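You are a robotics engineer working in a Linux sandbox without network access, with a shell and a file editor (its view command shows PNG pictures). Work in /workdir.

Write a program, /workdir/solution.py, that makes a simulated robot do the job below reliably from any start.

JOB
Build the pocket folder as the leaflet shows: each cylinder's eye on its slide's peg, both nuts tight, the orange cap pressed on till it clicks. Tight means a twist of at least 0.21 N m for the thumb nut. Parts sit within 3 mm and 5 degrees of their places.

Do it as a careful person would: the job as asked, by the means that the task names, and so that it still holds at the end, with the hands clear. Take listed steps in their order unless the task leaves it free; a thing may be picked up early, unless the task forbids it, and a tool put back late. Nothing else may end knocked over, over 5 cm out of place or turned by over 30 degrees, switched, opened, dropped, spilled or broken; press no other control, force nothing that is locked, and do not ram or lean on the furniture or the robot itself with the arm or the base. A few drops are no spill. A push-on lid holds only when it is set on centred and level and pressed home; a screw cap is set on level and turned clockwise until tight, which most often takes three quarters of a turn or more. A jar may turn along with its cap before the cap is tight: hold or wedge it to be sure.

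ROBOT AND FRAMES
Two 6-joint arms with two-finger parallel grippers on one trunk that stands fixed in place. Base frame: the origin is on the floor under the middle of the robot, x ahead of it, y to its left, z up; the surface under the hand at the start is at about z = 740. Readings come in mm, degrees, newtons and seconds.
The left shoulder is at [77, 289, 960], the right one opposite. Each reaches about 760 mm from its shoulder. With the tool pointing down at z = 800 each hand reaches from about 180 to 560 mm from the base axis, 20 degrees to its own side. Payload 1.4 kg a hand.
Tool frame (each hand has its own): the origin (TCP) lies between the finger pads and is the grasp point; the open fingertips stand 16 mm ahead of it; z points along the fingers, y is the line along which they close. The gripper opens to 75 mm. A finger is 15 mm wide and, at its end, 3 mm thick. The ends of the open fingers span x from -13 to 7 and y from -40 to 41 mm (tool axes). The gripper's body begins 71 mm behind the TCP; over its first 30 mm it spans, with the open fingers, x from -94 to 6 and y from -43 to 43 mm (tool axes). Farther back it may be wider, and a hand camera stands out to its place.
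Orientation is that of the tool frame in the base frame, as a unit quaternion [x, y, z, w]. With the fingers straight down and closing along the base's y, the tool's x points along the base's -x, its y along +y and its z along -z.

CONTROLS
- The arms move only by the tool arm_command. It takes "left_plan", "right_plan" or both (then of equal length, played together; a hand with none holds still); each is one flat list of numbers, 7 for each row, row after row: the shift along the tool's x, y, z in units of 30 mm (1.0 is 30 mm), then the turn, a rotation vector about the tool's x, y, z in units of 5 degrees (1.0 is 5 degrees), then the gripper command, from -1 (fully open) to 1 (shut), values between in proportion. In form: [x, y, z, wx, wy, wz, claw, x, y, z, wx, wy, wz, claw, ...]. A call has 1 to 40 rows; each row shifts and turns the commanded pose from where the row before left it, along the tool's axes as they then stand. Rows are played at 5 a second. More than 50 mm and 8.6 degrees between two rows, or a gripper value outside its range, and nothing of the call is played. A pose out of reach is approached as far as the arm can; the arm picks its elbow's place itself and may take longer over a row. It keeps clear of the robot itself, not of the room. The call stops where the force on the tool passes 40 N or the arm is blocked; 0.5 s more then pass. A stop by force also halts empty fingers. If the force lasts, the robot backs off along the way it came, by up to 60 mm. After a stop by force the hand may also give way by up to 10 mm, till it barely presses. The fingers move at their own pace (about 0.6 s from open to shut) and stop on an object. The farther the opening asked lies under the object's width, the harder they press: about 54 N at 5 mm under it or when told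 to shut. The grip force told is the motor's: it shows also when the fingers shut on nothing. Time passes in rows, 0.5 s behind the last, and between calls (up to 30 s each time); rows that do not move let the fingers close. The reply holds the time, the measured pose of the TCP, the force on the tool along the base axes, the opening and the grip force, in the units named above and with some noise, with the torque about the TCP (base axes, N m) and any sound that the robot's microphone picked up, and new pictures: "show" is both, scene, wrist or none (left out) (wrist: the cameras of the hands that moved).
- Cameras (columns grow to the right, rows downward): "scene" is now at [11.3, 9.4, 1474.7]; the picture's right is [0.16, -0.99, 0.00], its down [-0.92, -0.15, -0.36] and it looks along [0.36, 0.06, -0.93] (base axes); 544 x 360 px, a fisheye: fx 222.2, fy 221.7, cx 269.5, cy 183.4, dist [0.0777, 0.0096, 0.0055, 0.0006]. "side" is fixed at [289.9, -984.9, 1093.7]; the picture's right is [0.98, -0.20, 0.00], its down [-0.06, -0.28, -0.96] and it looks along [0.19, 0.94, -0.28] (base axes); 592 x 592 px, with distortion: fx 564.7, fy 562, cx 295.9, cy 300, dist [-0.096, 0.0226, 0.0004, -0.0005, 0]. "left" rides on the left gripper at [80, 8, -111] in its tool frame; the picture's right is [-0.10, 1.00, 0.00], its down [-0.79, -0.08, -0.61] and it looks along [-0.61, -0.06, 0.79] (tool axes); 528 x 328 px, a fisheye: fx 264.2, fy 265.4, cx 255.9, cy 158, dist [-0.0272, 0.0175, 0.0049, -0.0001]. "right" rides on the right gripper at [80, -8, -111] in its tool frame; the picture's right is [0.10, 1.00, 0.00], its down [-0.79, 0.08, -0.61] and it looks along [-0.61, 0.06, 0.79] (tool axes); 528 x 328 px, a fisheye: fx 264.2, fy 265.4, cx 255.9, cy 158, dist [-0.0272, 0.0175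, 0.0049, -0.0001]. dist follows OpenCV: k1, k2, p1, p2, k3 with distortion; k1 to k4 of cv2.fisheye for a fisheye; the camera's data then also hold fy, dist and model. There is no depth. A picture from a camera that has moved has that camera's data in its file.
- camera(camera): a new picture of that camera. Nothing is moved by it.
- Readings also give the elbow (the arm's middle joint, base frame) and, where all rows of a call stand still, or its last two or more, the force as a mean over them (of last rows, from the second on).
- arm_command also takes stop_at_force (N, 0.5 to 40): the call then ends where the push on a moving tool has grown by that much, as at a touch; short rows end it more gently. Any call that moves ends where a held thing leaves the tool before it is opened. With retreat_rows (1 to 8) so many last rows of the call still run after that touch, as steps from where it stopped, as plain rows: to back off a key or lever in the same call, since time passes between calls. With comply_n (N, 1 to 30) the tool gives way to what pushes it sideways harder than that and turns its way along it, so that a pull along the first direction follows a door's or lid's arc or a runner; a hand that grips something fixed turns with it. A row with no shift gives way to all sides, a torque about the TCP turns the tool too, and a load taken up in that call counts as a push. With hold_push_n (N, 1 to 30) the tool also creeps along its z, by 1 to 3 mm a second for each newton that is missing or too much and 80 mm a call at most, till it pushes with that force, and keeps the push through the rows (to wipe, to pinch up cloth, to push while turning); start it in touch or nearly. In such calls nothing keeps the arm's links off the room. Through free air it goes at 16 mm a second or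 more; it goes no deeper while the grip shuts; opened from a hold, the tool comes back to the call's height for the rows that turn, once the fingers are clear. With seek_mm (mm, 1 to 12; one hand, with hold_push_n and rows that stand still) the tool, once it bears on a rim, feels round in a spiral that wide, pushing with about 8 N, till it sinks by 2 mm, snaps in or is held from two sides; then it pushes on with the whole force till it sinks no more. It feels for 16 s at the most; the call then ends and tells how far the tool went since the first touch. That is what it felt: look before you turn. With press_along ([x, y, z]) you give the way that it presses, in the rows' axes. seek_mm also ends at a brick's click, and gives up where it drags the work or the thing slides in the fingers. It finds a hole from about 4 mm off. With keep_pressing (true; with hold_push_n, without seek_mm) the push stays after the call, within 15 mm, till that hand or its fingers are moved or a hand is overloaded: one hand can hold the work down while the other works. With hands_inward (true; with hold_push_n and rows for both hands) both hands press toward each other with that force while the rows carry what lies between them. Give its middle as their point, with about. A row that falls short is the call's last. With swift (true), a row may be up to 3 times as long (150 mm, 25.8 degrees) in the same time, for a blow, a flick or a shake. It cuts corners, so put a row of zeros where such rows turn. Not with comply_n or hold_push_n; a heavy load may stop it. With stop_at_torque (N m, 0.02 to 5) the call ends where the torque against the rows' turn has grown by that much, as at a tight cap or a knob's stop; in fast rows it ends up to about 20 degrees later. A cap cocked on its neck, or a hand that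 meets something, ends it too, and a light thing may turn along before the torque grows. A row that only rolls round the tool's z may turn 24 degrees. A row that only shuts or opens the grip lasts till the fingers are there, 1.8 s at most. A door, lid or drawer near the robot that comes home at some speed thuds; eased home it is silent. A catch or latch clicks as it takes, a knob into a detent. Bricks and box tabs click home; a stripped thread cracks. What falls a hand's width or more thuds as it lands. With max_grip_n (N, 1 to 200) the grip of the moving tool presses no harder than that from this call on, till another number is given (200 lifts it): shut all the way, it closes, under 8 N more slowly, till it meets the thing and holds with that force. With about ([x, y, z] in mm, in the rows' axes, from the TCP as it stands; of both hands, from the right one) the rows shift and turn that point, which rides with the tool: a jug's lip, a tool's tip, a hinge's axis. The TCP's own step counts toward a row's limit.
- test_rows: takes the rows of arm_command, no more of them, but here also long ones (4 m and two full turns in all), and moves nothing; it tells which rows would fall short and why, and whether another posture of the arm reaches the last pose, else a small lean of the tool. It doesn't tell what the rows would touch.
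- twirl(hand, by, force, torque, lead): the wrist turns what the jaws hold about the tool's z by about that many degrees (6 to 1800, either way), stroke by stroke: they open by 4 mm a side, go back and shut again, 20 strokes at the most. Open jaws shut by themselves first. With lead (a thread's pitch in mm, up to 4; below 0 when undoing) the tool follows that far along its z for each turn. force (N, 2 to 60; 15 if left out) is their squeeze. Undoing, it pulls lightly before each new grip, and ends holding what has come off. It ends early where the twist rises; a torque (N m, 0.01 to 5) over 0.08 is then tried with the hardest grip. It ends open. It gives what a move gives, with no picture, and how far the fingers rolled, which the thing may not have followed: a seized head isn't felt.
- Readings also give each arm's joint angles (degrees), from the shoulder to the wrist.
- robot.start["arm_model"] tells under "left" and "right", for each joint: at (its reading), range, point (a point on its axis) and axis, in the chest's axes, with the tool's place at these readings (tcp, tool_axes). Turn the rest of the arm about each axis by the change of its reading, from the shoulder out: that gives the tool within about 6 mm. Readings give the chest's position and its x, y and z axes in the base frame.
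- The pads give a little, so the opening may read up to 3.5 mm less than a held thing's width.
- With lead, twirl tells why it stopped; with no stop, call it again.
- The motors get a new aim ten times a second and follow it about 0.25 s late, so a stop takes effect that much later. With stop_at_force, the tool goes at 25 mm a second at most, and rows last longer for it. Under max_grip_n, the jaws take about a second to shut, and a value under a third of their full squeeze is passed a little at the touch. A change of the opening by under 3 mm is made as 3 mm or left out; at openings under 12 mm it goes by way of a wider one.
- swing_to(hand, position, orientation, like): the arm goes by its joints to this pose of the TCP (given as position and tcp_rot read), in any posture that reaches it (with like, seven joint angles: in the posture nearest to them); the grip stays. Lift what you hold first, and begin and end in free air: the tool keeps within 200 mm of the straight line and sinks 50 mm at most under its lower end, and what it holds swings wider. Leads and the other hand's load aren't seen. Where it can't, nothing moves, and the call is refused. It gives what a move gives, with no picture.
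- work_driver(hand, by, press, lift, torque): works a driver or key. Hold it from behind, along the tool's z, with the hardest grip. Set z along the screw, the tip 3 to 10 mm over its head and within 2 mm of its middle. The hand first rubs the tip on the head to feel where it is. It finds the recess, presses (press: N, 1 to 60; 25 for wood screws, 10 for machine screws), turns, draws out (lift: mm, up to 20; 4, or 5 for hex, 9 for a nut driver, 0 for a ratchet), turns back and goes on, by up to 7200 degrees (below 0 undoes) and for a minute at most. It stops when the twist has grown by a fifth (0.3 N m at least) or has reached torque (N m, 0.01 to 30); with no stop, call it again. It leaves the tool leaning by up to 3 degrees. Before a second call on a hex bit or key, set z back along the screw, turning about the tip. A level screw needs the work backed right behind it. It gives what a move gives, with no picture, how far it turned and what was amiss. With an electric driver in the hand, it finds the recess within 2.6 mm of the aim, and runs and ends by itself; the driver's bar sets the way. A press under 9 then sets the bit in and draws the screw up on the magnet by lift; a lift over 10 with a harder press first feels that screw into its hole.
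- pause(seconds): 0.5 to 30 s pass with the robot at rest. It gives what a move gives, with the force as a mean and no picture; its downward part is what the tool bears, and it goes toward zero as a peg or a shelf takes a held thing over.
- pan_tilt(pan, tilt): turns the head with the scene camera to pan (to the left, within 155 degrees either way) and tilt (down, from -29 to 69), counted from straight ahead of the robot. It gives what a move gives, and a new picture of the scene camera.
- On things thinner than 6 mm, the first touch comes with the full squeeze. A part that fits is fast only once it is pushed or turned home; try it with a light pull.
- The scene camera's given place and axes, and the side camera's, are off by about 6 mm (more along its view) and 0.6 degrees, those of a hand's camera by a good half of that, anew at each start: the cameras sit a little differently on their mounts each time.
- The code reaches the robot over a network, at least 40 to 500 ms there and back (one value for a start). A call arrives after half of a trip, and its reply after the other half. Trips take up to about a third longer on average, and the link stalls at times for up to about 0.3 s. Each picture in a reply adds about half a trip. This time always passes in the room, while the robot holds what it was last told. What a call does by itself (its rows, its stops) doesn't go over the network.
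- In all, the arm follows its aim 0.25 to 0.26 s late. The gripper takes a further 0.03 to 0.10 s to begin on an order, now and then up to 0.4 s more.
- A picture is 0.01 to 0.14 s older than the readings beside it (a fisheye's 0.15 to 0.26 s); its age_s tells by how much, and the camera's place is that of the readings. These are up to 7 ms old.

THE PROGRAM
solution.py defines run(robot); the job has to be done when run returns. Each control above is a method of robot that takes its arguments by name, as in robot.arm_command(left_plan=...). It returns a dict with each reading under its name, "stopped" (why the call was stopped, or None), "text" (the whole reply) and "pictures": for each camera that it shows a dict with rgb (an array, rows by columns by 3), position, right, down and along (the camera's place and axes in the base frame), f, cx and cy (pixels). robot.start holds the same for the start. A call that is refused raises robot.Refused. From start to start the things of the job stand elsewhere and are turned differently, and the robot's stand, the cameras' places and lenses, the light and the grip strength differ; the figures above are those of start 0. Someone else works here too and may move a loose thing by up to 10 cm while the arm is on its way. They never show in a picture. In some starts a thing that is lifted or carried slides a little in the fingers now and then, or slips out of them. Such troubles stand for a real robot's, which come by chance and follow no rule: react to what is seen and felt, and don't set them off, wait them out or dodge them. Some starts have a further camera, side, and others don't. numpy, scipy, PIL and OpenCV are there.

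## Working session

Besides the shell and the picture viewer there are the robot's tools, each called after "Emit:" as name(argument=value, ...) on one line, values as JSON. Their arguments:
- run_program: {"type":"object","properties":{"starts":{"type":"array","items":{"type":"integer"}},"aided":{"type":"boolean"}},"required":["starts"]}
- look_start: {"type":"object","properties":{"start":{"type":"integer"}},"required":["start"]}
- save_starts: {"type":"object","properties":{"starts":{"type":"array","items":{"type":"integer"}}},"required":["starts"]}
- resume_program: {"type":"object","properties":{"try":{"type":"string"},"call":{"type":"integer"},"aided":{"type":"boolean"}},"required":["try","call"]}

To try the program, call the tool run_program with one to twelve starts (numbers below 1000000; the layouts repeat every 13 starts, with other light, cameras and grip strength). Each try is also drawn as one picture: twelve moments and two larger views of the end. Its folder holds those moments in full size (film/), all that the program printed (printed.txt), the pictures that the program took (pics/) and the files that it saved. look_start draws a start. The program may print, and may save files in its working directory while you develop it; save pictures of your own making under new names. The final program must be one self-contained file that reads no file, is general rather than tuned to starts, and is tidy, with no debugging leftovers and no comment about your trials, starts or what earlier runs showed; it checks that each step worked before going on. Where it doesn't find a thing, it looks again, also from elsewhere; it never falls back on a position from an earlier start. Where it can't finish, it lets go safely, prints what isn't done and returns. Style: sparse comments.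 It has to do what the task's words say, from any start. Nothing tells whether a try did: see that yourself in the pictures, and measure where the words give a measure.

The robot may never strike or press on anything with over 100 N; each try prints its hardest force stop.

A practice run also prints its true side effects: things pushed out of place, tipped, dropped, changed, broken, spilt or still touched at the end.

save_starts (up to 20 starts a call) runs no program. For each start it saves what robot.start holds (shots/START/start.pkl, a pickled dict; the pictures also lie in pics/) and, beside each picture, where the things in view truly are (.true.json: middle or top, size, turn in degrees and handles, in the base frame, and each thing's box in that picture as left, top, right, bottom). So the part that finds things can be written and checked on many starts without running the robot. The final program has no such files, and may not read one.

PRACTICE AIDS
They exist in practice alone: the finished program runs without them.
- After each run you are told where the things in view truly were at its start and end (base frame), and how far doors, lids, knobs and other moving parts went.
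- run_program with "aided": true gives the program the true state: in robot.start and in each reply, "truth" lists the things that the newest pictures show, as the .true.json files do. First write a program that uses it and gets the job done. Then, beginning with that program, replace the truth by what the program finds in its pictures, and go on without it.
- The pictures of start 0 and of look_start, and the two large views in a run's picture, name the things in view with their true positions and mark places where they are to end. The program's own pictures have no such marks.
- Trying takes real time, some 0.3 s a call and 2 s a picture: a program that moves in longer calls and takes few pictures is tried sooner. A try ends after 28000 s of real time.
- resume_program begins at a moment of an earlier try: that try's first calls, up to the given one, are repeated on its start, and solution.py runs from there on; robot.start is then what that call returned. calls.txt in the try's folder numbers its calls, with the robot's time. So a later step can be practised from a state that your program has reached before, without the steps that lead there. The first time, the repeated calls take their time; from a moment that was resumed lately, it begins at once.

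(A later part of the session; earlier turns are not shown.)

Emit:
run_program(starts=[35,36,37,38,39,40,41,42,43,44,45,46], aided=true)

```text
start 35: the program ran to its end; ended at 2338 s after 964 calls; force stops 0; side effects: none; picture: runs/034_start35/film.png
truly, at the start (base frame, mm): pocket template middle [370.0, 267.0, 750.0], turned 85.0 degrees; long folding slide middle [377.0, 393.0, 752.0], turned 100.0 degrees; air cylinder middle [254.0, 54.0, 757.0], turned 165.0 degrees; long folding slide middle [737.0, 272.0, 752.0], turned -86.0 degrees; air cylinder middle [421.0, -271.0, 757.0], turned -113.0 degrees; short folding slide middle [510.0, 403.0, 752.0], turned 160.0 degrees; air cylinder middle [300.0, -43.0, 757.0], turned 49.0 degrees; short folding slide middle [608.0, 270.0, 752.0], turned -109.0 degrees; air cylinder middle [628.0, -300.0, 757.0], turned -100.0 degrees; bridge bar middle [541.0, -514.0, 745.0], turned 54.0 degrees; spacer sleeve middle [334.0, -428.0, 751.0], turned 149.0 degrees; spacer sleeve middle [282.0, -136.0, 751.0], turned 40.0 degrees; thumb nut middle [357.0, -373.0, 747.0], turned 130.0 degrees; thumb nut middle [678.0, -413.0, 747.0], turned -165.0 degrees; size coding cap middle [657.0, -55.0, 752.0], turned 48.0 degrees
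truly, at the end (base frame, mm): pocket template middle [456.0, -20.0, 762.0], turned -90.0 degrees; long folding slide middle [441.0, 70.0, 764.0], turned 90.0 degrees; air cylinder middle [578.0, -83.0, 769.0], turned -26.0 degrees; long folding slide middle [441.0, -111.0, 764.0], turned -90.0 degrees; air cylinder middle [441.0, -158.0, 769.0], turned -90.0 degrees; short folding slide middle [536.0, 24.0, 764.0], turned 25.0 degrees; air cylinder middle [441.0, 118.0, 769.0], turned 91.0 degrees; short folding slide middle [536.0, -64.0, 764.0], turned -26.0 degrees; air cylinder middle [578.0, 44.0, 769.0], turned 25.0 degrees; bridge bar middle [495.0, -19.0, 778.0], turned 90.0 degrees; spacer sleeve middle [495.0, -118.0, 763.0], turned -41.0 degrees; spacer sleeve middle [495.0, 78.0, 763.0], turned 83.0 degrees; thumb nut middle [495.0, -118.0, 791.0], turned -69.0 degrees; thumb nut middle [495.0, 78.0, 791.0], turned -3.0 degrees; size coding cap middle [393.0, -155.0, 764.0], turned -82.0 degrees
Trying again: the long slide is not home.
Trying again: the right arm fell short: stopped in row 6 (right hand): the held thing left the tool; the commanded pose is now the measured one.
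Nut tight at about 0.38 N m.
Nut tight at about 0.41 N m.
The pocket folder is built.

start 36: the program ran to its end; ended at 1979 s after 849 calls; force stops 0; side effects: none; picture: runs/034_start36/film.png
truly, at the start (base frame, mm): pocket template middle [308.0, 208.0, 750.0], turned -167.0 degrees; long folding slide middle [482.0, 298.0, 752.0], turned -5.0 degrees; air cylinder middle [506.0, -268.0, 757.0], turned -106.0 degrees; long folding slide middle [713.0, 388.0, 752.0], turned 163.0 degrees; air cylinder middle [480.0, -362.0, 757.0], turned 148.0 degrees; short folding slide middle [508.0, 409.0, 752.0], turned -105.0 degrees; air cylinder middle [285.0, -118.0, 757.0], turned -80.0 degrees; short folding slide middle [349.0, 38.0, 752.0], turned 111.0 degrees; air cylinder middle [677.0, -259.0, 757.0], turned -180.0 degrees; bridge bar middle [521.0, -526.0, 745.0], turned -51.0 degrees; spacer sleeve middle [349.0, -347.0, 751.0], turned 37.0 degrees; spacer sleeve middle [331.0, -25.0, 751.0], turned 62.0 degrees; thumb nut middle [786.0, -234.0, 747.0], turned -145.0 degrees; thumb nut middle [581.0, -389.0, 747.0], turned 62.0 degrees; size coding cap middle [779.0, -296.0, 752.0], turned -67.0 degrees
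truly, at the end (base frame, mm): pocket template middle [506.0, -20.0, 762.0], turned -90.0 degrees; long folding slide middle [491.0, 70.0, 764.0], turned 90.0 degrees; air cylinder middle [628.0, 44.0, 769.0], turned 25.0 degrees; long folding slide middle [491.0, -110.0, 764.0], turned -90.0 degrees; air cylinder middle [629.0, -84.0, 769.0], turned -25.0 degrees; short folding slide middle [586.0, -64.0, 764.0], turned -25.0 degrees; air cylinder middle [492.0, -158.0, 769.0], turned -90.0 degrees; short folding slide middle [586.0, 24.0, 764.0], turned 26.0 degrees; air cylinder middle [492.0, 118.0, 769.0], turned 90.0 degrees; bridge bar middle [545.0, -20.0, 778.0], turned 90.0 degrees; spacer sleeve middle [545.0, 78.0, 763.0], turned -172.0 degrees; spacer sleeve middle [545.0, -118.0, 763.0], turned 53.0 degrees; thumb nut middle [545.0, 78.0, 791.0], turned -3.0 degrees; thumb nut middle [545.0, -118.0, 791.0], turned 82.0 degrees; size coding cap middle [443.0, -155.0, 764.0], turned -15.0 degrees
Nut tight at about 0.38 N m.
Nut tight at about 0.39 N m.
The pocket folder is built.

start 37: the program ran to its end; ended at 1924 s after 888 calls; force stops 0; side effects: none; picture: runs/034_start37/film.png
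truly, at the start (base frame, mm): pocket template middle [312.0, 136.0, 750.0], turned -124.0 degrees; long folding slide middle [429.0, 387.0, 752.0], turned -178.0 degrees; air cylinder middle [592.0, -541.0, 757.0], turned -45.0 degrees; long folding slide middle [569.0, 372.0, 752.0], turned -140.0 degrees; air cylinder middle [477.0, 156.0, 757.0], turned 142.0 degrees; short folding slide middle [771.0, 203.0, 752.0], turned -175.0 degrees; air cylinder middle [442.0, -465.0, 757.0], turned -103.0 degrees; short folding slide middle [642.0, 234.0, 752.0], turned 99.0 degrees; air cylinder middle [610.0, -328.0, 757.0], turned -57.0 degrees; bridge bar middle [290.0, -489.0, 745.0], turned -104.0 degrees; spacer sleeve middle [329.0, -324.0, 751.0], turned -13.0 degrees; spacer sleeve middle [312.0, -208.0, 751.0], turned -43.0 degrees; thumb nut middle [651.0, -434.0, 747.0], turned 8.0 degrees; thumb nut middle [495.0, -329.0, 747.0], turned -61.0 degrees; size coding cap middle [560.0, -450.0, 752.0], turned -125.0 degrees
truly, at the end (base frame, mm): pocket template middle [507.0, -70.0, 762.0], turned -90.0 degrees; long folding slide middle [491.0, 20.0, 764.0], turned 90.0 degrees; air cylinder middle [628.0, -134.0, 769.0], turned -25.0 degrees; long folding slide middle [491.0, -161.0, 764.0], turned -90.0 degrees; air cylinder middle [491.0, 68.0, 769.0], turned 90.0 degrees; short folding slide middle [586.0, -114.0, 764.0], turned -25.0 degrees; air cylinder middle [491.0, -207.0, 769.0], turned -91.0 degrees; short folding slide middle [586.0, -27.0, 764.0], turned 26.0 degrees; air cylinder middle [628.0, -6.0, 769.0], turned 26.0 degrees; bridge bar middle [544.0, -69.0, 778.0], turned -90.0 degrees; spacer sleeve middle [545.0, 28.0, 763.0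], turned 75.0 degrees; spacer sleeve middle [545.0, -168.0, 763.0], turned 115.0 degrees; thumb nut middle [545.0, 28.0, 791.0], turned 7.0 degrees; thumb nut middle [545.0, -168.0, 791.0], turned -72.0 degrees; size coding cap middle [443.0, -205.0, 764.0], turned 52.0 degrees
Trying again: the left arm fell short: out of reach.
Trying again: the left arm fell short: out of reach.
Nut tight at about 0.39 N m.
Nut tight at about 0.40 N m.
The pocket folder is built.

start 38: the program ran to its end; ended at 1634 s after 812 calls; force stops 0; side effects: none; picture: runs/034_start38/film.png
truly, at the start (base frame, mm): pocket template middle [301.0, 109.0, 750.0], turned -89.0 degrees; long folding slide middle [565.0, 325.0, 752.0], turned -37.0 degrees; air cylinder middle [362.0, -2.0, 757.0], turned 161.0 degrees; long folding slide middle [746.0, 391.0, 752.0], turned -105.0 degrees; air cylinder middle [270.0, -130.0, 757.0], turned 117.0 degrees; short folding slide middle [441.0, 404.0, 752.0], turned -171.0 degrees; air cylinder middle [587.0, -271.0, 757.0], turned -120.0 degrees; short folding slide middle [644.0, 190.0, 752.0], turned -19.0 degrees; air cylinder middle [363.0, -136.0, 757.0], turned -104.0 degrees; bridge bar middle [534.0, -423.0, 745.0], turned -3.0 degrees; spacer sleeve middle [611.0, -365.0, 751.0], turned 158.0 degrees; spacer sleeve middle [786.0, -264.0, 751.0], turned 125.0 degrees; thumb nut middle [323.0, -284.0, 747.0], turned 33.0 degrees; thumb nut middle [496.0, -248.0, 747.0], turned -122.0 degrees; size coding cap middle [570.0, -371.0, 752.0], turned 0.0 degrees
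truly, at the end (base frame, mm): pocket template middle [506.0, -20.0, 762.0], turned -90.0 degrees; long folding slide middle [491.0, -111.0, 764.0], turned -89.0 degrees; air cylinder middle [491.0, -158.0, 769.0], turned -89.0 degrees; long folding slide middle [491.0, 70.0, 764.0], turned 90.0 degrees; air cylinder middle [491.0, 118.0, 769.0], turned 90.0 degrees; short folding slide middle [585.0, 24.0, 764.0], turned 26.0 degrees; air cylinder middle [629.0, -83.0, 769.0], turned -26.0 degrees; short folding slide middle [586.0, -63.0, 764.0], turned -26.0 degrees; air cylinder middle [628.0, 45.0, 769.0], turned 25.0 degrees; bridge bar middle [545.0, -20.0, 778.0], turned 90.0 degrees; spacer sleeve middle [544.0, -118.0, 763.0], turned 128.0 degrees; spacer sleeve middle [545.0, 77.0, 763.0], turned 95.0 degrees; thumb nut middle [545.0, -118.0, 791.0], turned -158.0 degrees; thumb nut middle [545.0, 78.0, 791.0], turned -43.0 degrees; size coding cap middle [443.0, -155.0, 764.0], turned 169.0 degrees
Trying again: the right arm fell short: out of reach.
Nut tight at about 0.39 N m.
Nut tight at about 0.40 N m.
The pocket folder is built.

start 39: the program ran to its end; ended at 2147 s after 871 calls; force stops 0; side effects: none; picture: runs/034_start39/film.png
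truly, at the start (base frame, mm): pocket template middle [343.0, 268.0, 750.0], turned -33.0 degrees; long folding slide middle [743.0, 339.0, 752.0], turned 6.0 degrees; air cylinder middle [342.0, -87.0, 757.0], turned 45.0 degrees; long folding slide middle [549.0, 427.0, 752.0], turned -39.0 degrees; air cylinder middle [276.0, -184.0, 757.0], turned 155.0 degrees; short folding slide middle [641.0, 251.0, 752.0], turned 156.0 degrees; air cylinder middle [656.0, -282.0, 757.0], turned 174.0 degrees; short folding slide middle [345.0, 63.0, 752.0], turned 153.0 degrees; air cylinder middle [637.0, -361.0, 757.0], turned -17.0 degrees; bridge bar middle [552.0, -477.0, 745.0], turned 8.0 degrees; spacer sleeve middle [621.0, -221.0, 751.0], turned 31.0 degrees; spacer sleeve middle [412.0, -367.0, 751.0], turned 113.0 degrees; thumb nut middle [430.0, -244.0, 747.0], turned -54.0 degrees; thumb nut middle [555.0, -284.0, 747.0], turned 123.0 degrees; size coding cap middle [505.0, -344.0, 752.0], turned -51.0 degrees
truly, at the end (base frame, mm): pocket template middle [506.0, -20.0, 762.0], turned -90.0 degrees; long folding slide middle [491.0, -111.0, 764.0], turned -89.0 degrees; air cylinder middle [492.0, -157.0, 769.0], turned -90.0 degrees; long folding slide middle [491.0, 71.0, 764.0], turned 90.0 degrees; air cylinder middle [628.0, -84.0, 769.0], turned -25.0 degrees; short folding slide middle [586.0, 24.0, 764.0], turned 26.0 degrees; air cylinder middle [629.0, 44.0, 769.0], turned 25.0 degrees; short folding slide middle [586.0, -64.0, 764.0], turned -26.0 degrees; air cylinder middle [492.0, 118.0, 769.0], turned 90.0 degrees; bridge bar middle [545.0, -19.0, 778.0], turned 90.0 degrees; spacer sleeve middle [545.0, 78.0, 763.0], turned 69.0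 degrees; spacer sleeve middle [545.0, -118.0, 763.0], turned 44.0 degrees; thumb nut middle [545.0, -118.0, 791.0], turned -115.0 degrees; thumb nut middle [545.0, 78.0, 791.0], turned 56.0 degrees; size coding cap middle [443.0, -155.0, 764.0], turned -171.0 degrees
Trying again: the left arm fell short: stopped in row 8 (left hand): the held thing left the tool; the commanded pose is now the measured one.
Trying again: the left arm fell short: stopped in row 5 (left hand): the held thing left the tool; the commanded pose is now the measured one.
Trying again: the right arm fell short: stopped in row 7 (right hand): the held thing left the tool; the commanded pose is now the measured one.
Nut tight at about 0.39 N m.
Nut tight at about 0.40 N m.
The pocket folder is built.

start 40: the program ran to its end; ended at 2103 s after 918 calls; force stops 0; side effects: none; picture: runs/034_start40/film.png
truly, at the start (base frame, mm): pocket template middle [352.0, 427.0, 750.0], turned -14.0 degrees; long folding slide middle [241.0, 270.0, 752.0], turned -131.0 degrees; air cylinder middle [404.0, -146.0, 757.0], turned 167.0 degrees; long folding slide middle [675.0, 568.0, 752.0], turned 78.0 degrees; air cylinder middle [270.0, -22.0, 757.0], turned 65.0 degrees; short folding slide middle [539.0, 464.0, 752.0], turned 4.0 degrees; air cylinder middle [338.0, 91.0, 757.0], turned -153.0 degrees; short folding slide middle [551.0, 385.0, 752.0], turned -167.0 degrees; air cylinder middle [569.0, -233.0, 757.0], turned 134.0 degrees; bridge bar middle [410.0, -382.0, 745.0], turned -117.0 degrees; spacer sleeve middle [374.0, -87.0, 751.0], turned -25.0 degrees; spacer sleeve middle [418.0, -89.0, 751.0], turned -37.0 degrees; thumb nut middle [764.0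, -292.0, 747.0], turned 18.0 degrees; thumb nut middle [712.0, -182.0, 747.0], turned -84.0 degrees; size coding cap middle [268.0, -116.0, 752.0], turned 81.0 degrees
truly, at the end (base frame, mm): pocket template middle [457.0, 130.0, 762.0], turned -90.0 degrees; long folding slide middle [441.0, 39.0, 764.0], turned -90.0 degrees; air cylinder middle [441.0, -7.0, 769.0], turned -90.0 degrees; long folding slide middle [441.0, 221.0, 764.0], turned 89.0 degrees; air cylinder middle [579.0, 194.0, 769.0], turned 26.0 degrees; short folding slide middle [535.0, 86.0, 764.0], turned -26.0 degrees; air cylinder middle [441.0, 268.0, 769.0], turned 89.0 degrees; short folding slide middle [536.0, 174.0, 764.0], turned 25.0 degrees; air cylinder middle [578.0, 65.0, 769.0], turned -25.0 degrees; bridge bar middle [495.0, 130.0, 778.0], turned -90.0 degrees; spacer sleeve middle [495.0, 228.0, 763.0], turned -154.0 degrees; spacer sleeve middle [495.0, 32.0, 763.0], turned -26.0 degrees; thumb nut middle [495.0, 228.0, 791.0], turned -24.0 degrees; thumb nut middle [495.0, 32.0, 791.0], turned -26.0 degrees; size coding cap middle [393.0, -5.0, 764.0], turned -48.0 degrees
Nut tight at about 0.38 N m.
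Nut tight at about 0.38 N m.
The pocket folder is built.

start 41: the program ran to its end; ended at 1669 s after 788 calls; force stops 0; side effects: none; picture: runs/034_start41/film.png
truly, at the start (base frame, mm): pocket template middle [216.0, 6.0, 750.0], turned 59.0 degrees; long folding slide middle [477.0, 301.0, 752.0], turned 141.0 degrees; air cylinder middle [478.0, -493.0, 757.0], turned -18.0 degrees; long folding slide middle [446.0, 140.0, 752.0], turned 110.0 degrees; air cylinder middle [481.0, -587.0, 757.0], turned 46.0 degrees; short folding slide middle [642.0, 362.0, 752.0], turned 45.0 degrees; air cylinder middle [263.0, -162.0, 757.0], turned -173.0 degrees; short folding slide middle [555.0, 164.0, 752.0], turned -125.0 degrees; air cylinder middle [714.0, -439.0, 757.0], turned -150.0 degrees; bridge bar middle [243.0, -518.0, 745.0], turned 23.0 degrees; spacer sleeve middle [450.0, -655.0, 751.0], turned 147.0 degrees; spacer sleeve middle [559.0, -452.0, 751.0], turned 146.0 degrees; thumb nut middle [643.0, -339.0, 747.0], turned 120.0 degrees; thumb nut middle [376.0, -367.0, 747.0], turned 46.0 degrees; size coding cap middle [585.0, -363.0, 752.0], turned 19.0 degrees
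truly, at the end (base frame, mm): pocket template middle [456.0, -120.0, 762.0], turned -90.0 degrees; long folding slide middle [441.0, -29.0, 764.0], turned 90.0 degrees; air cylinder middle [440.0, -258.0, 769.0], turned -90.0 degrees; long folding slide middle [441.0, -211.0, 764.0], turned -90.0 degrees; air cylinder middle [441.0, 17.0, 769.0], turned 90.0 degrees; short folding slide middle [536.0, -76.0, 764.0], turned 25.0 degrees; air cylinder middle [579.0, -183.0, 769.0], turned -27.0 degrees; short folding slide middle [536.0, -163.0, 764.0], turned -26.0 degrees; air cylinder middle [579.0, -56.0, 769.0], turned 26.0 degrees; bridge bar middle [494.0, -119.0, 778.0], turned -90.0 degrees; spacer sleeve middle [495.0, -22.0, 763.0], turned -132.0 degrees; spacer sleeve middle [495.0, -219.0, 763.0], turned 164.0 degrees; thumb nut middle [495.0, -22.0, 791.0], turned 142.0 degrees; thumb nut middle [495.0, -218.0, 791.0], turned 26.0 degrees; size coding cap middle [393.0, -255.0, 764.0], turned 10.0 degrees; folded jeans middle [532.0, 834.0, 846.0], turned 84.0 degrees
Nut tight at about 0.39 N m.
Nut tight at about 0.39 N m.
The pocket folder is built.

start 42: the program ran to its end; ended at 1714 s after 847 calls; force stops 0; side effects: none; picture: runs/034_start42/film.png
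truly, at the start (base frame, mm): pocket template middle [531.0, 275.0, 750.0], turned -81.0 degrees; long folding slide middle [264.0, 186.0, 752.0], turned -46.0 degrees; air cylinder middle [365.0, -267.0, 757.0], turned 80.0 degrees; long folding slide middle [727.0, 434.0, 752.0], turned 6.0 degrees; air cylinder middle [582.0, -339.0, 757.0], turned 137.0 degrees; short folding slide middle [315.0, 376.0, 752.0], turned -87.0 degrees; air cylinder middle [342.0, 40.0, 757.0], turned -162.0 degrees; short folding slide middle [545.0, 404.0, 752.0], turned 55.0 degrees; air cylinder middle [659.0, -263.0, 757.0], turned -91.0 degrees; bridge bar middle [302.0, -454.0, 745.0], turned 16.0 degrees; spacer sleeve middle [773.0, -383.0, 751.0], turned -142.0 degrees; spacer sleeve middle [586.0, -250.0, 751.0], turned 44.0 degrees; thumb nut middle [463.0, -278.0, 747.0], turned -44.0 degrees; thumb nut middle [467.0, -392.0, 747.0], turned 59.0 degrees; size coding cap middle [685.0, -419.0, 752.0], turned 159.0 degrees
truly, at the end (base frame, mm): pocket template middle [506.0, -20.0, 762.0], turned -90.0 degrees; long folding slide middle [491.0, 70.0, 764.0], turned 89.0 degrees; air cylinder middle [492.0, 118.0, 769.0], turned 90.0 degrees; long folding slide middle [491.0, -110.0, 764.0], turned -90.0 degrees; air cylinder middle [629.0, 44.0, 769.0], turned 26.0 degrees; short folding slide middle [585.0, -64.0, 764.0], turned -26.0 degrees; air cylinder middle [490.0, -158.0, 769.0], turned -90.0 degrees; short folding slide middle [586.0, 23.0, 764.0], turned 26.0 degrees; air cylinder middle [628.0, -84.0, 769.0], turned -26.0 degrees; bridge bar middle [545.0, -19.0, 778.0], turned -90.0 degrees; spacer sleeve middle [545.0, 78.0, 763.0], turned -104.0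 degrees; spacer sleeve middle [545.0, -118.0, 763.0], turned 52.0 degrees; thumb nut middle [545.0, -118.0, 791.0], turned 155.0 degrees; thumb nut middle [545.0, 78.0, 791.0], turned -3.0 degrees; size coding cap middle [443.0, -155.0, 764.0], turned 98.0 degrees
Nut tight at about 0.39 N m.
Nut tight at about 0.41 N m.
The pocket folder is built.

start 43: the program ran to its end; ended at 2088 s after 1065 calls; force stops 0; side effects: none; picture: runs/034_start43/film.png
truly, at the start (base frame, mm): pocket template middle [493.0, 367.0, 750.0], turned -90.0 degrees; long folding slide middle [452.0, 602.0, 752.0], turned 161.0 degrees; air cylinder middle [362.0, -139.0, 757.0], turned 52.0 degrees; long folding slide middle [664.0, 424.0, 752.0], turned -177.0 degrees; air cylinder middle [384.0, 71.0, 757.0], turned -171.0 degrees; short folding slide middle [740.0, 293.0, 752.0], turned 60.0 degrees; air cylinder middle [406.0, 200.0, 757.0], turned 179.0 degrees; short folding slide middle [374.0, 481.0, 752.0], turned -150.0 degrees; air cylinder middle [684.0, -269.0, 757.0], turned -178.0 degrees; bridge bar middle [362.0, -288.0, 745.0], turned -5.0 degrees; spacer sleeve middle [531.0, -291.0, 751.0], turned 2.0 degrees; spacer sleeve middle [541.0, -149.0, 751.0], turned -118.0 degrees; thumb nut middle [795.0, -280.0, 747.0], turned -27.0 degrees; thumb nut middle [501.0, -203.0, 747.0], turned 37.0 degrees; size coding cap middle [620.0, -127.0, 752.0], turned -80.0 degrees
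truly, at the end (base frame, mm): pocket template middle [506.0, 80.0, 762.0], turned -90.0 degrees; long folding slide middle [491.0, 170.0, 764.0], turned 90.0 degrees; air cylinder middle [491.0, -58.0, 769.0], turned -89.0 degrees; long folding slide middle [491.0, -11.0, 764.0], turned -90.0 degrees; air cylinder middle [629.0, 144.0, 769.0], turned 26.0 degrees; short folding slide middle [585.0, 36.0, 764.0], turned -26.0 degrees; air cylinder middle [491.0, 217.0, 769.0], turned 90.0 degrees; short folding slide middle [586.0, 123.0, 764.0], turned 26.0 degrees; air cylinder middle [628.0, 15.0, 769.0], turned -26.0 degrees; bridge bar middle [545.0, 81.0, 778.0], turned -90.0 degrees; spacer sleeve middle [545.0, 178.0, 763.0], turned 123.0 degrees; spacer sleeve middle [545.0, -18.0, 763.0], turned -71.0 degrees; thumb nut middle [545.0, 178.0, 791.0], turned 116.0 degrees; thumb nut middle [545.0, -18.0, 791.0], turned 124.0 degrees; size coding cap middle [443.0, -55.0, 764.0], turned 129.0 degrees
Trying again: the left arm fell short: stopped in row 4 (left hand): the held thing left the tool; the commanded pose is now the measured one.
Trying again: the left arm fell short: stopped in row 9 (left hand): the held thing left the tool; the commanded pose is now the measured one.
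Trying again: the cylinder slipped in the fingers.
Trying again: a nut is not yet tight.
Nut tight at about 0.41 N m.
Nut tight at about 0.38 N m.
The pocket folder is built.

start 44: the program ran to its end; ended at 2046 s after 939 calls; force stops 0; side effects: none; picture: runs/034_start44/film.png
truly, at the start (base frame, mm): pocket template middle [274.0, 105.0, 750.0], turned -93.0 degrees; long folding slide middle [487.0, 532.0, 752.0], turned -173.0 degrees; air cylinder middle [799.0, -232.0, 757.0], turned 46.0 degrees; long folding slide middle [732.0, 554.0, 752.0], turned -20.0 degrees; air cylinder middle [543.0, -314.0, 757.0], turned -129.0 degrees; short folding slide middle [484.0, 399.0, 752.0], turned -162.0 degrees; air cylinder middle [509.0, -144.0, 757.0], turned -51.0 degrees; short folding slide middle [606.0, 485.0, 752.0], turned -149.0 degrees; air cylinder middle [640.0, -200.0, 757.0], turned 59.0 degrees; bridge bar middle [373.0, -410.0, 745.0], turned -46.0 degrees; spacer sleeve middle [708.0, -214.0, 751.0], turned 164.0 degrees; spacer sleeve middle [373.0, 58.0, 751.0], turned -124.0 degrees; thumb nut middle [359.0, -19.0, 747.0], turned 65.0 degrees; thumb nut middle [395.0, -170.0, 747.0], turned 128.0 degrees; size coding cap middle [694.0, -284.0, 752.0], turned 31.0 degrees
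truly, at the end (base frame, mm): pocket template middle [506.0, 80.0, 762.0], turned -90.0 degrees; long folding slide middle [491.0, 170.0, 764.0], turned 90.0 degrees; air cylinder middle [628.0, 16.0, 769.0], turned -26.0 degrees; long folding slide middle [491.0, -11.0, 764.0], turned -89.0 degrees; air cylinder middle [491.0, -58.0, 769.0], turned -90.0 degrees; short folding slide middle [586.0, 124.0, 764.0], turned 26.0 degrees; air cylinder middle [628.0, 144.0, 769.0], turned 25.0 degrees; short folding slide middle [585.0, 36.0, 764.0], turned -25.0 degrees; air cylinder middle [491.0, 218.0, 769.0], turned 90.0 degrees; bridge bar middle [544.0, 79.0, 778.0], turned -90.0 degrees; spacer sleeve middle [545.0, -18.0, 763.0], turned -76.0 degrees; spacer sleeve middle [545.0, 178.0, 763.0], turned -104.0 degrees; thumb nut middle [545.0, 178.0, 791.0], turned -94.0 degrees; thumb nut middle [545.0, -18.0, 791.0], turned 158.0 degrees; size coding cap middle [443.0, -55.0, 764.0], turned -178.0 degrees
Trying again: the short slide sits badly in the fingers.
Nut tight at about 0.38 N m.
Nut tight at about 0.39 N m.
The pocket folder is built.

start 45: the program ran to its end; ended at 1751 s after 832 calls; force stops 0; side effects: none; picture: runs/034_start45/film.png
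truly, at the start (base frame, mm): pocket template middle [458.0, 260.0, 750.0], turned -172.0 degrees; long folding slide middle [395.0, 400.0, 752.0], turned 80.0 degrees; air cylinder middle [459.0, -307.0, 757.0], turned -85.0 degrees; long folding slide middle [787.0, 330.0, 752.0], turned -18.0 degrees; air cylinder middle [564.0, -221.0, 757.0], turned -164.0 degrees; short folding slide middle [608.0, 356.0, 752.0], turned -154.0 degrees; air cylinder middle [276.0, -225.0, 757.0], turned 131.0 degrees; short folding slide middle [637.0, 251.0, 752.0], turned 148.0 degrees; air cylinder middle [705.0, -319.0, 757.0], turned -98.0 degrees; bridge bar middle [463.0, -491.0, 745.0], turned 98.0 degrees; spacer sleeve middle [534.0, -313.0, 751.0], turned -167.0 degrees; spacer sleeve middle [670.0, -248.0, 751.0], turned 93.0 degrees; thumb nut middle [323.0, -49.0, 747.0], turned 69.0 degrees; thumb nut middle [349.0, -326.0, 747.0], turned -49.0 degrees; size coding cap middle [573.0, -401.0, 752.0], turned -102.0 degrees
truly, at the end (base frame, mm): pocket template middle [506.0, -20.0, 762.0], turned -90.0 degrees; long folding slide middle [491.0, 70.0, 764.0], turned 89.0 degrees; air cylinder middle [490.0, -158.0, 769.0], turned -89.0 degrees; long folding slide middle [491.0, -110.0, 764.0], turned -90.0 degrees; air cylinder middle [629.0, 44.0, 769.0], turned 24.0 degrees; short folding slide middle [586.0, 24.0, 764.0], turned 26.0 degrees; air cylinder middle [492.0, 118.0, 769.0], turned 90.0 degrees; short folding slide middle [586.0, -64.0, 764.0], turned -26.0 degrees; air cylinder middle [628.0, -84.0, 769.0], turned -25.0 degrees; bridge bar middle [545.0, -21.0, 778.0], turned -90.0 degrees; spacer sleeve middle [545.0, -119.0, 763.0],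 turned 62.0 degrees; spacer sleeve middle [545.0, 78.0, 763.0], turned 45.0 degrees; thumb nut middle [545.0, -118.0, 791.0], turned -121.0 degrees; thumb nut middle [545.0, 78.0, 791.0], turned -28.0 degrees; size coding cap middle [443.0, -155.0, 764.0], turned 108.0 degrees
Nut tight at about 0.41 N m.
Nut tight at about 0.38 N m.
The pocket folder is built.

start 46: the program ran to its end; ended at 1915 s after 794 calls; force stops 0; side effects: none; picture: runs/034_start46/film.png
truly, at the start (base frame, mm): pocket template middle [617.0, 333.0, 750.0], turned 104.0 degrees; long folding slide middle [447.0, 327.0, 752.0], turned 177.0 degrees; air cylinder middle [607.0, -322.0, 757.0], turned -118.0 degrees; long folding slide middle [405.0, 484.0, 752.0], turned -71.0 degrees; air cylinder middle [327.0, -68.0, 757.0], turned 50.0 degrees; short folding slide middle [558.0, 564.0, 752.0], turned 141.0 degrees; air cylinder middle [261.0, -221.0, 757.0], turned -129.0 degrees; short folding slide middle [277.0, 271.0, 752.0], turned 5.0 degrees; air cylinder middle [640.0, -213.0, 757.0], turned -113.0 degrees; bridge bar middle [528.0, -466.0, 745.0], turned 33.0 degrees; spacer sleeve middle [326.0, -212.0, 751.0], turned -1.0 degrees; spacer sleeve middle [772.0, -187.0, 751.0], turned -6.0 degrees; thumb nut middle [466.0, -281.0, 747.0], turned 122.0 degrees; thumb nut middle [770.0, -278.0, 747.0], turned -123.0 degrees; size coding cap middle [556.0, -173.0, 752.0], turned 4.0 degrees
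truly, at the end (base frame, mm): pocket template middle [506.0, 30.0, 762.0], turned -90.0 degrees; long folding slide middle [491.0, 120.0, 764.0], turned 90.0 degrees; air cylinder middle [629.0, 94.0, 769.0], turned 25.0 degrees; long folding slide middle [491.0, -61.0, 764.0], turned -89.0 degrees; air cylinder middle [490.0, 167.0, 769.0], turned 90.0 degrees; short folding slide middle [586.0, 74.0, 764.0], turned 26.0 degrees; air cylinder middle [491.0, -108.0, 769.0], turned -90.0 degrees; short folding slide middle [585.0, -14.0, 764.0], turned -26.0 degrees; air cylinder middle [628.0, -34.0, 769.0], turned -25.0 degrees; bridge bar middle [545.0, 30.0, 778.0], turned 90.0 degrees; spacer sleeve middle [545.0, -68.0, 763.0], turned -52.0 degrees; spacer sleeve middle [546.0, 128.0, 763.0], turned -64.0 degrees; thumb nut middle [545.0, -68.0, 791.0], turned -178.0 degrees; thumb nut middle [545.0, 128.0, 791.0], turned -14.0 degrees; size coding cap middle [443.0, -105.0, 764.0], turned -165.0 degrees
Nut tight at about 0.38 N m.
Nut tight at about 0.38 N m.
The pocket folder is built.
```

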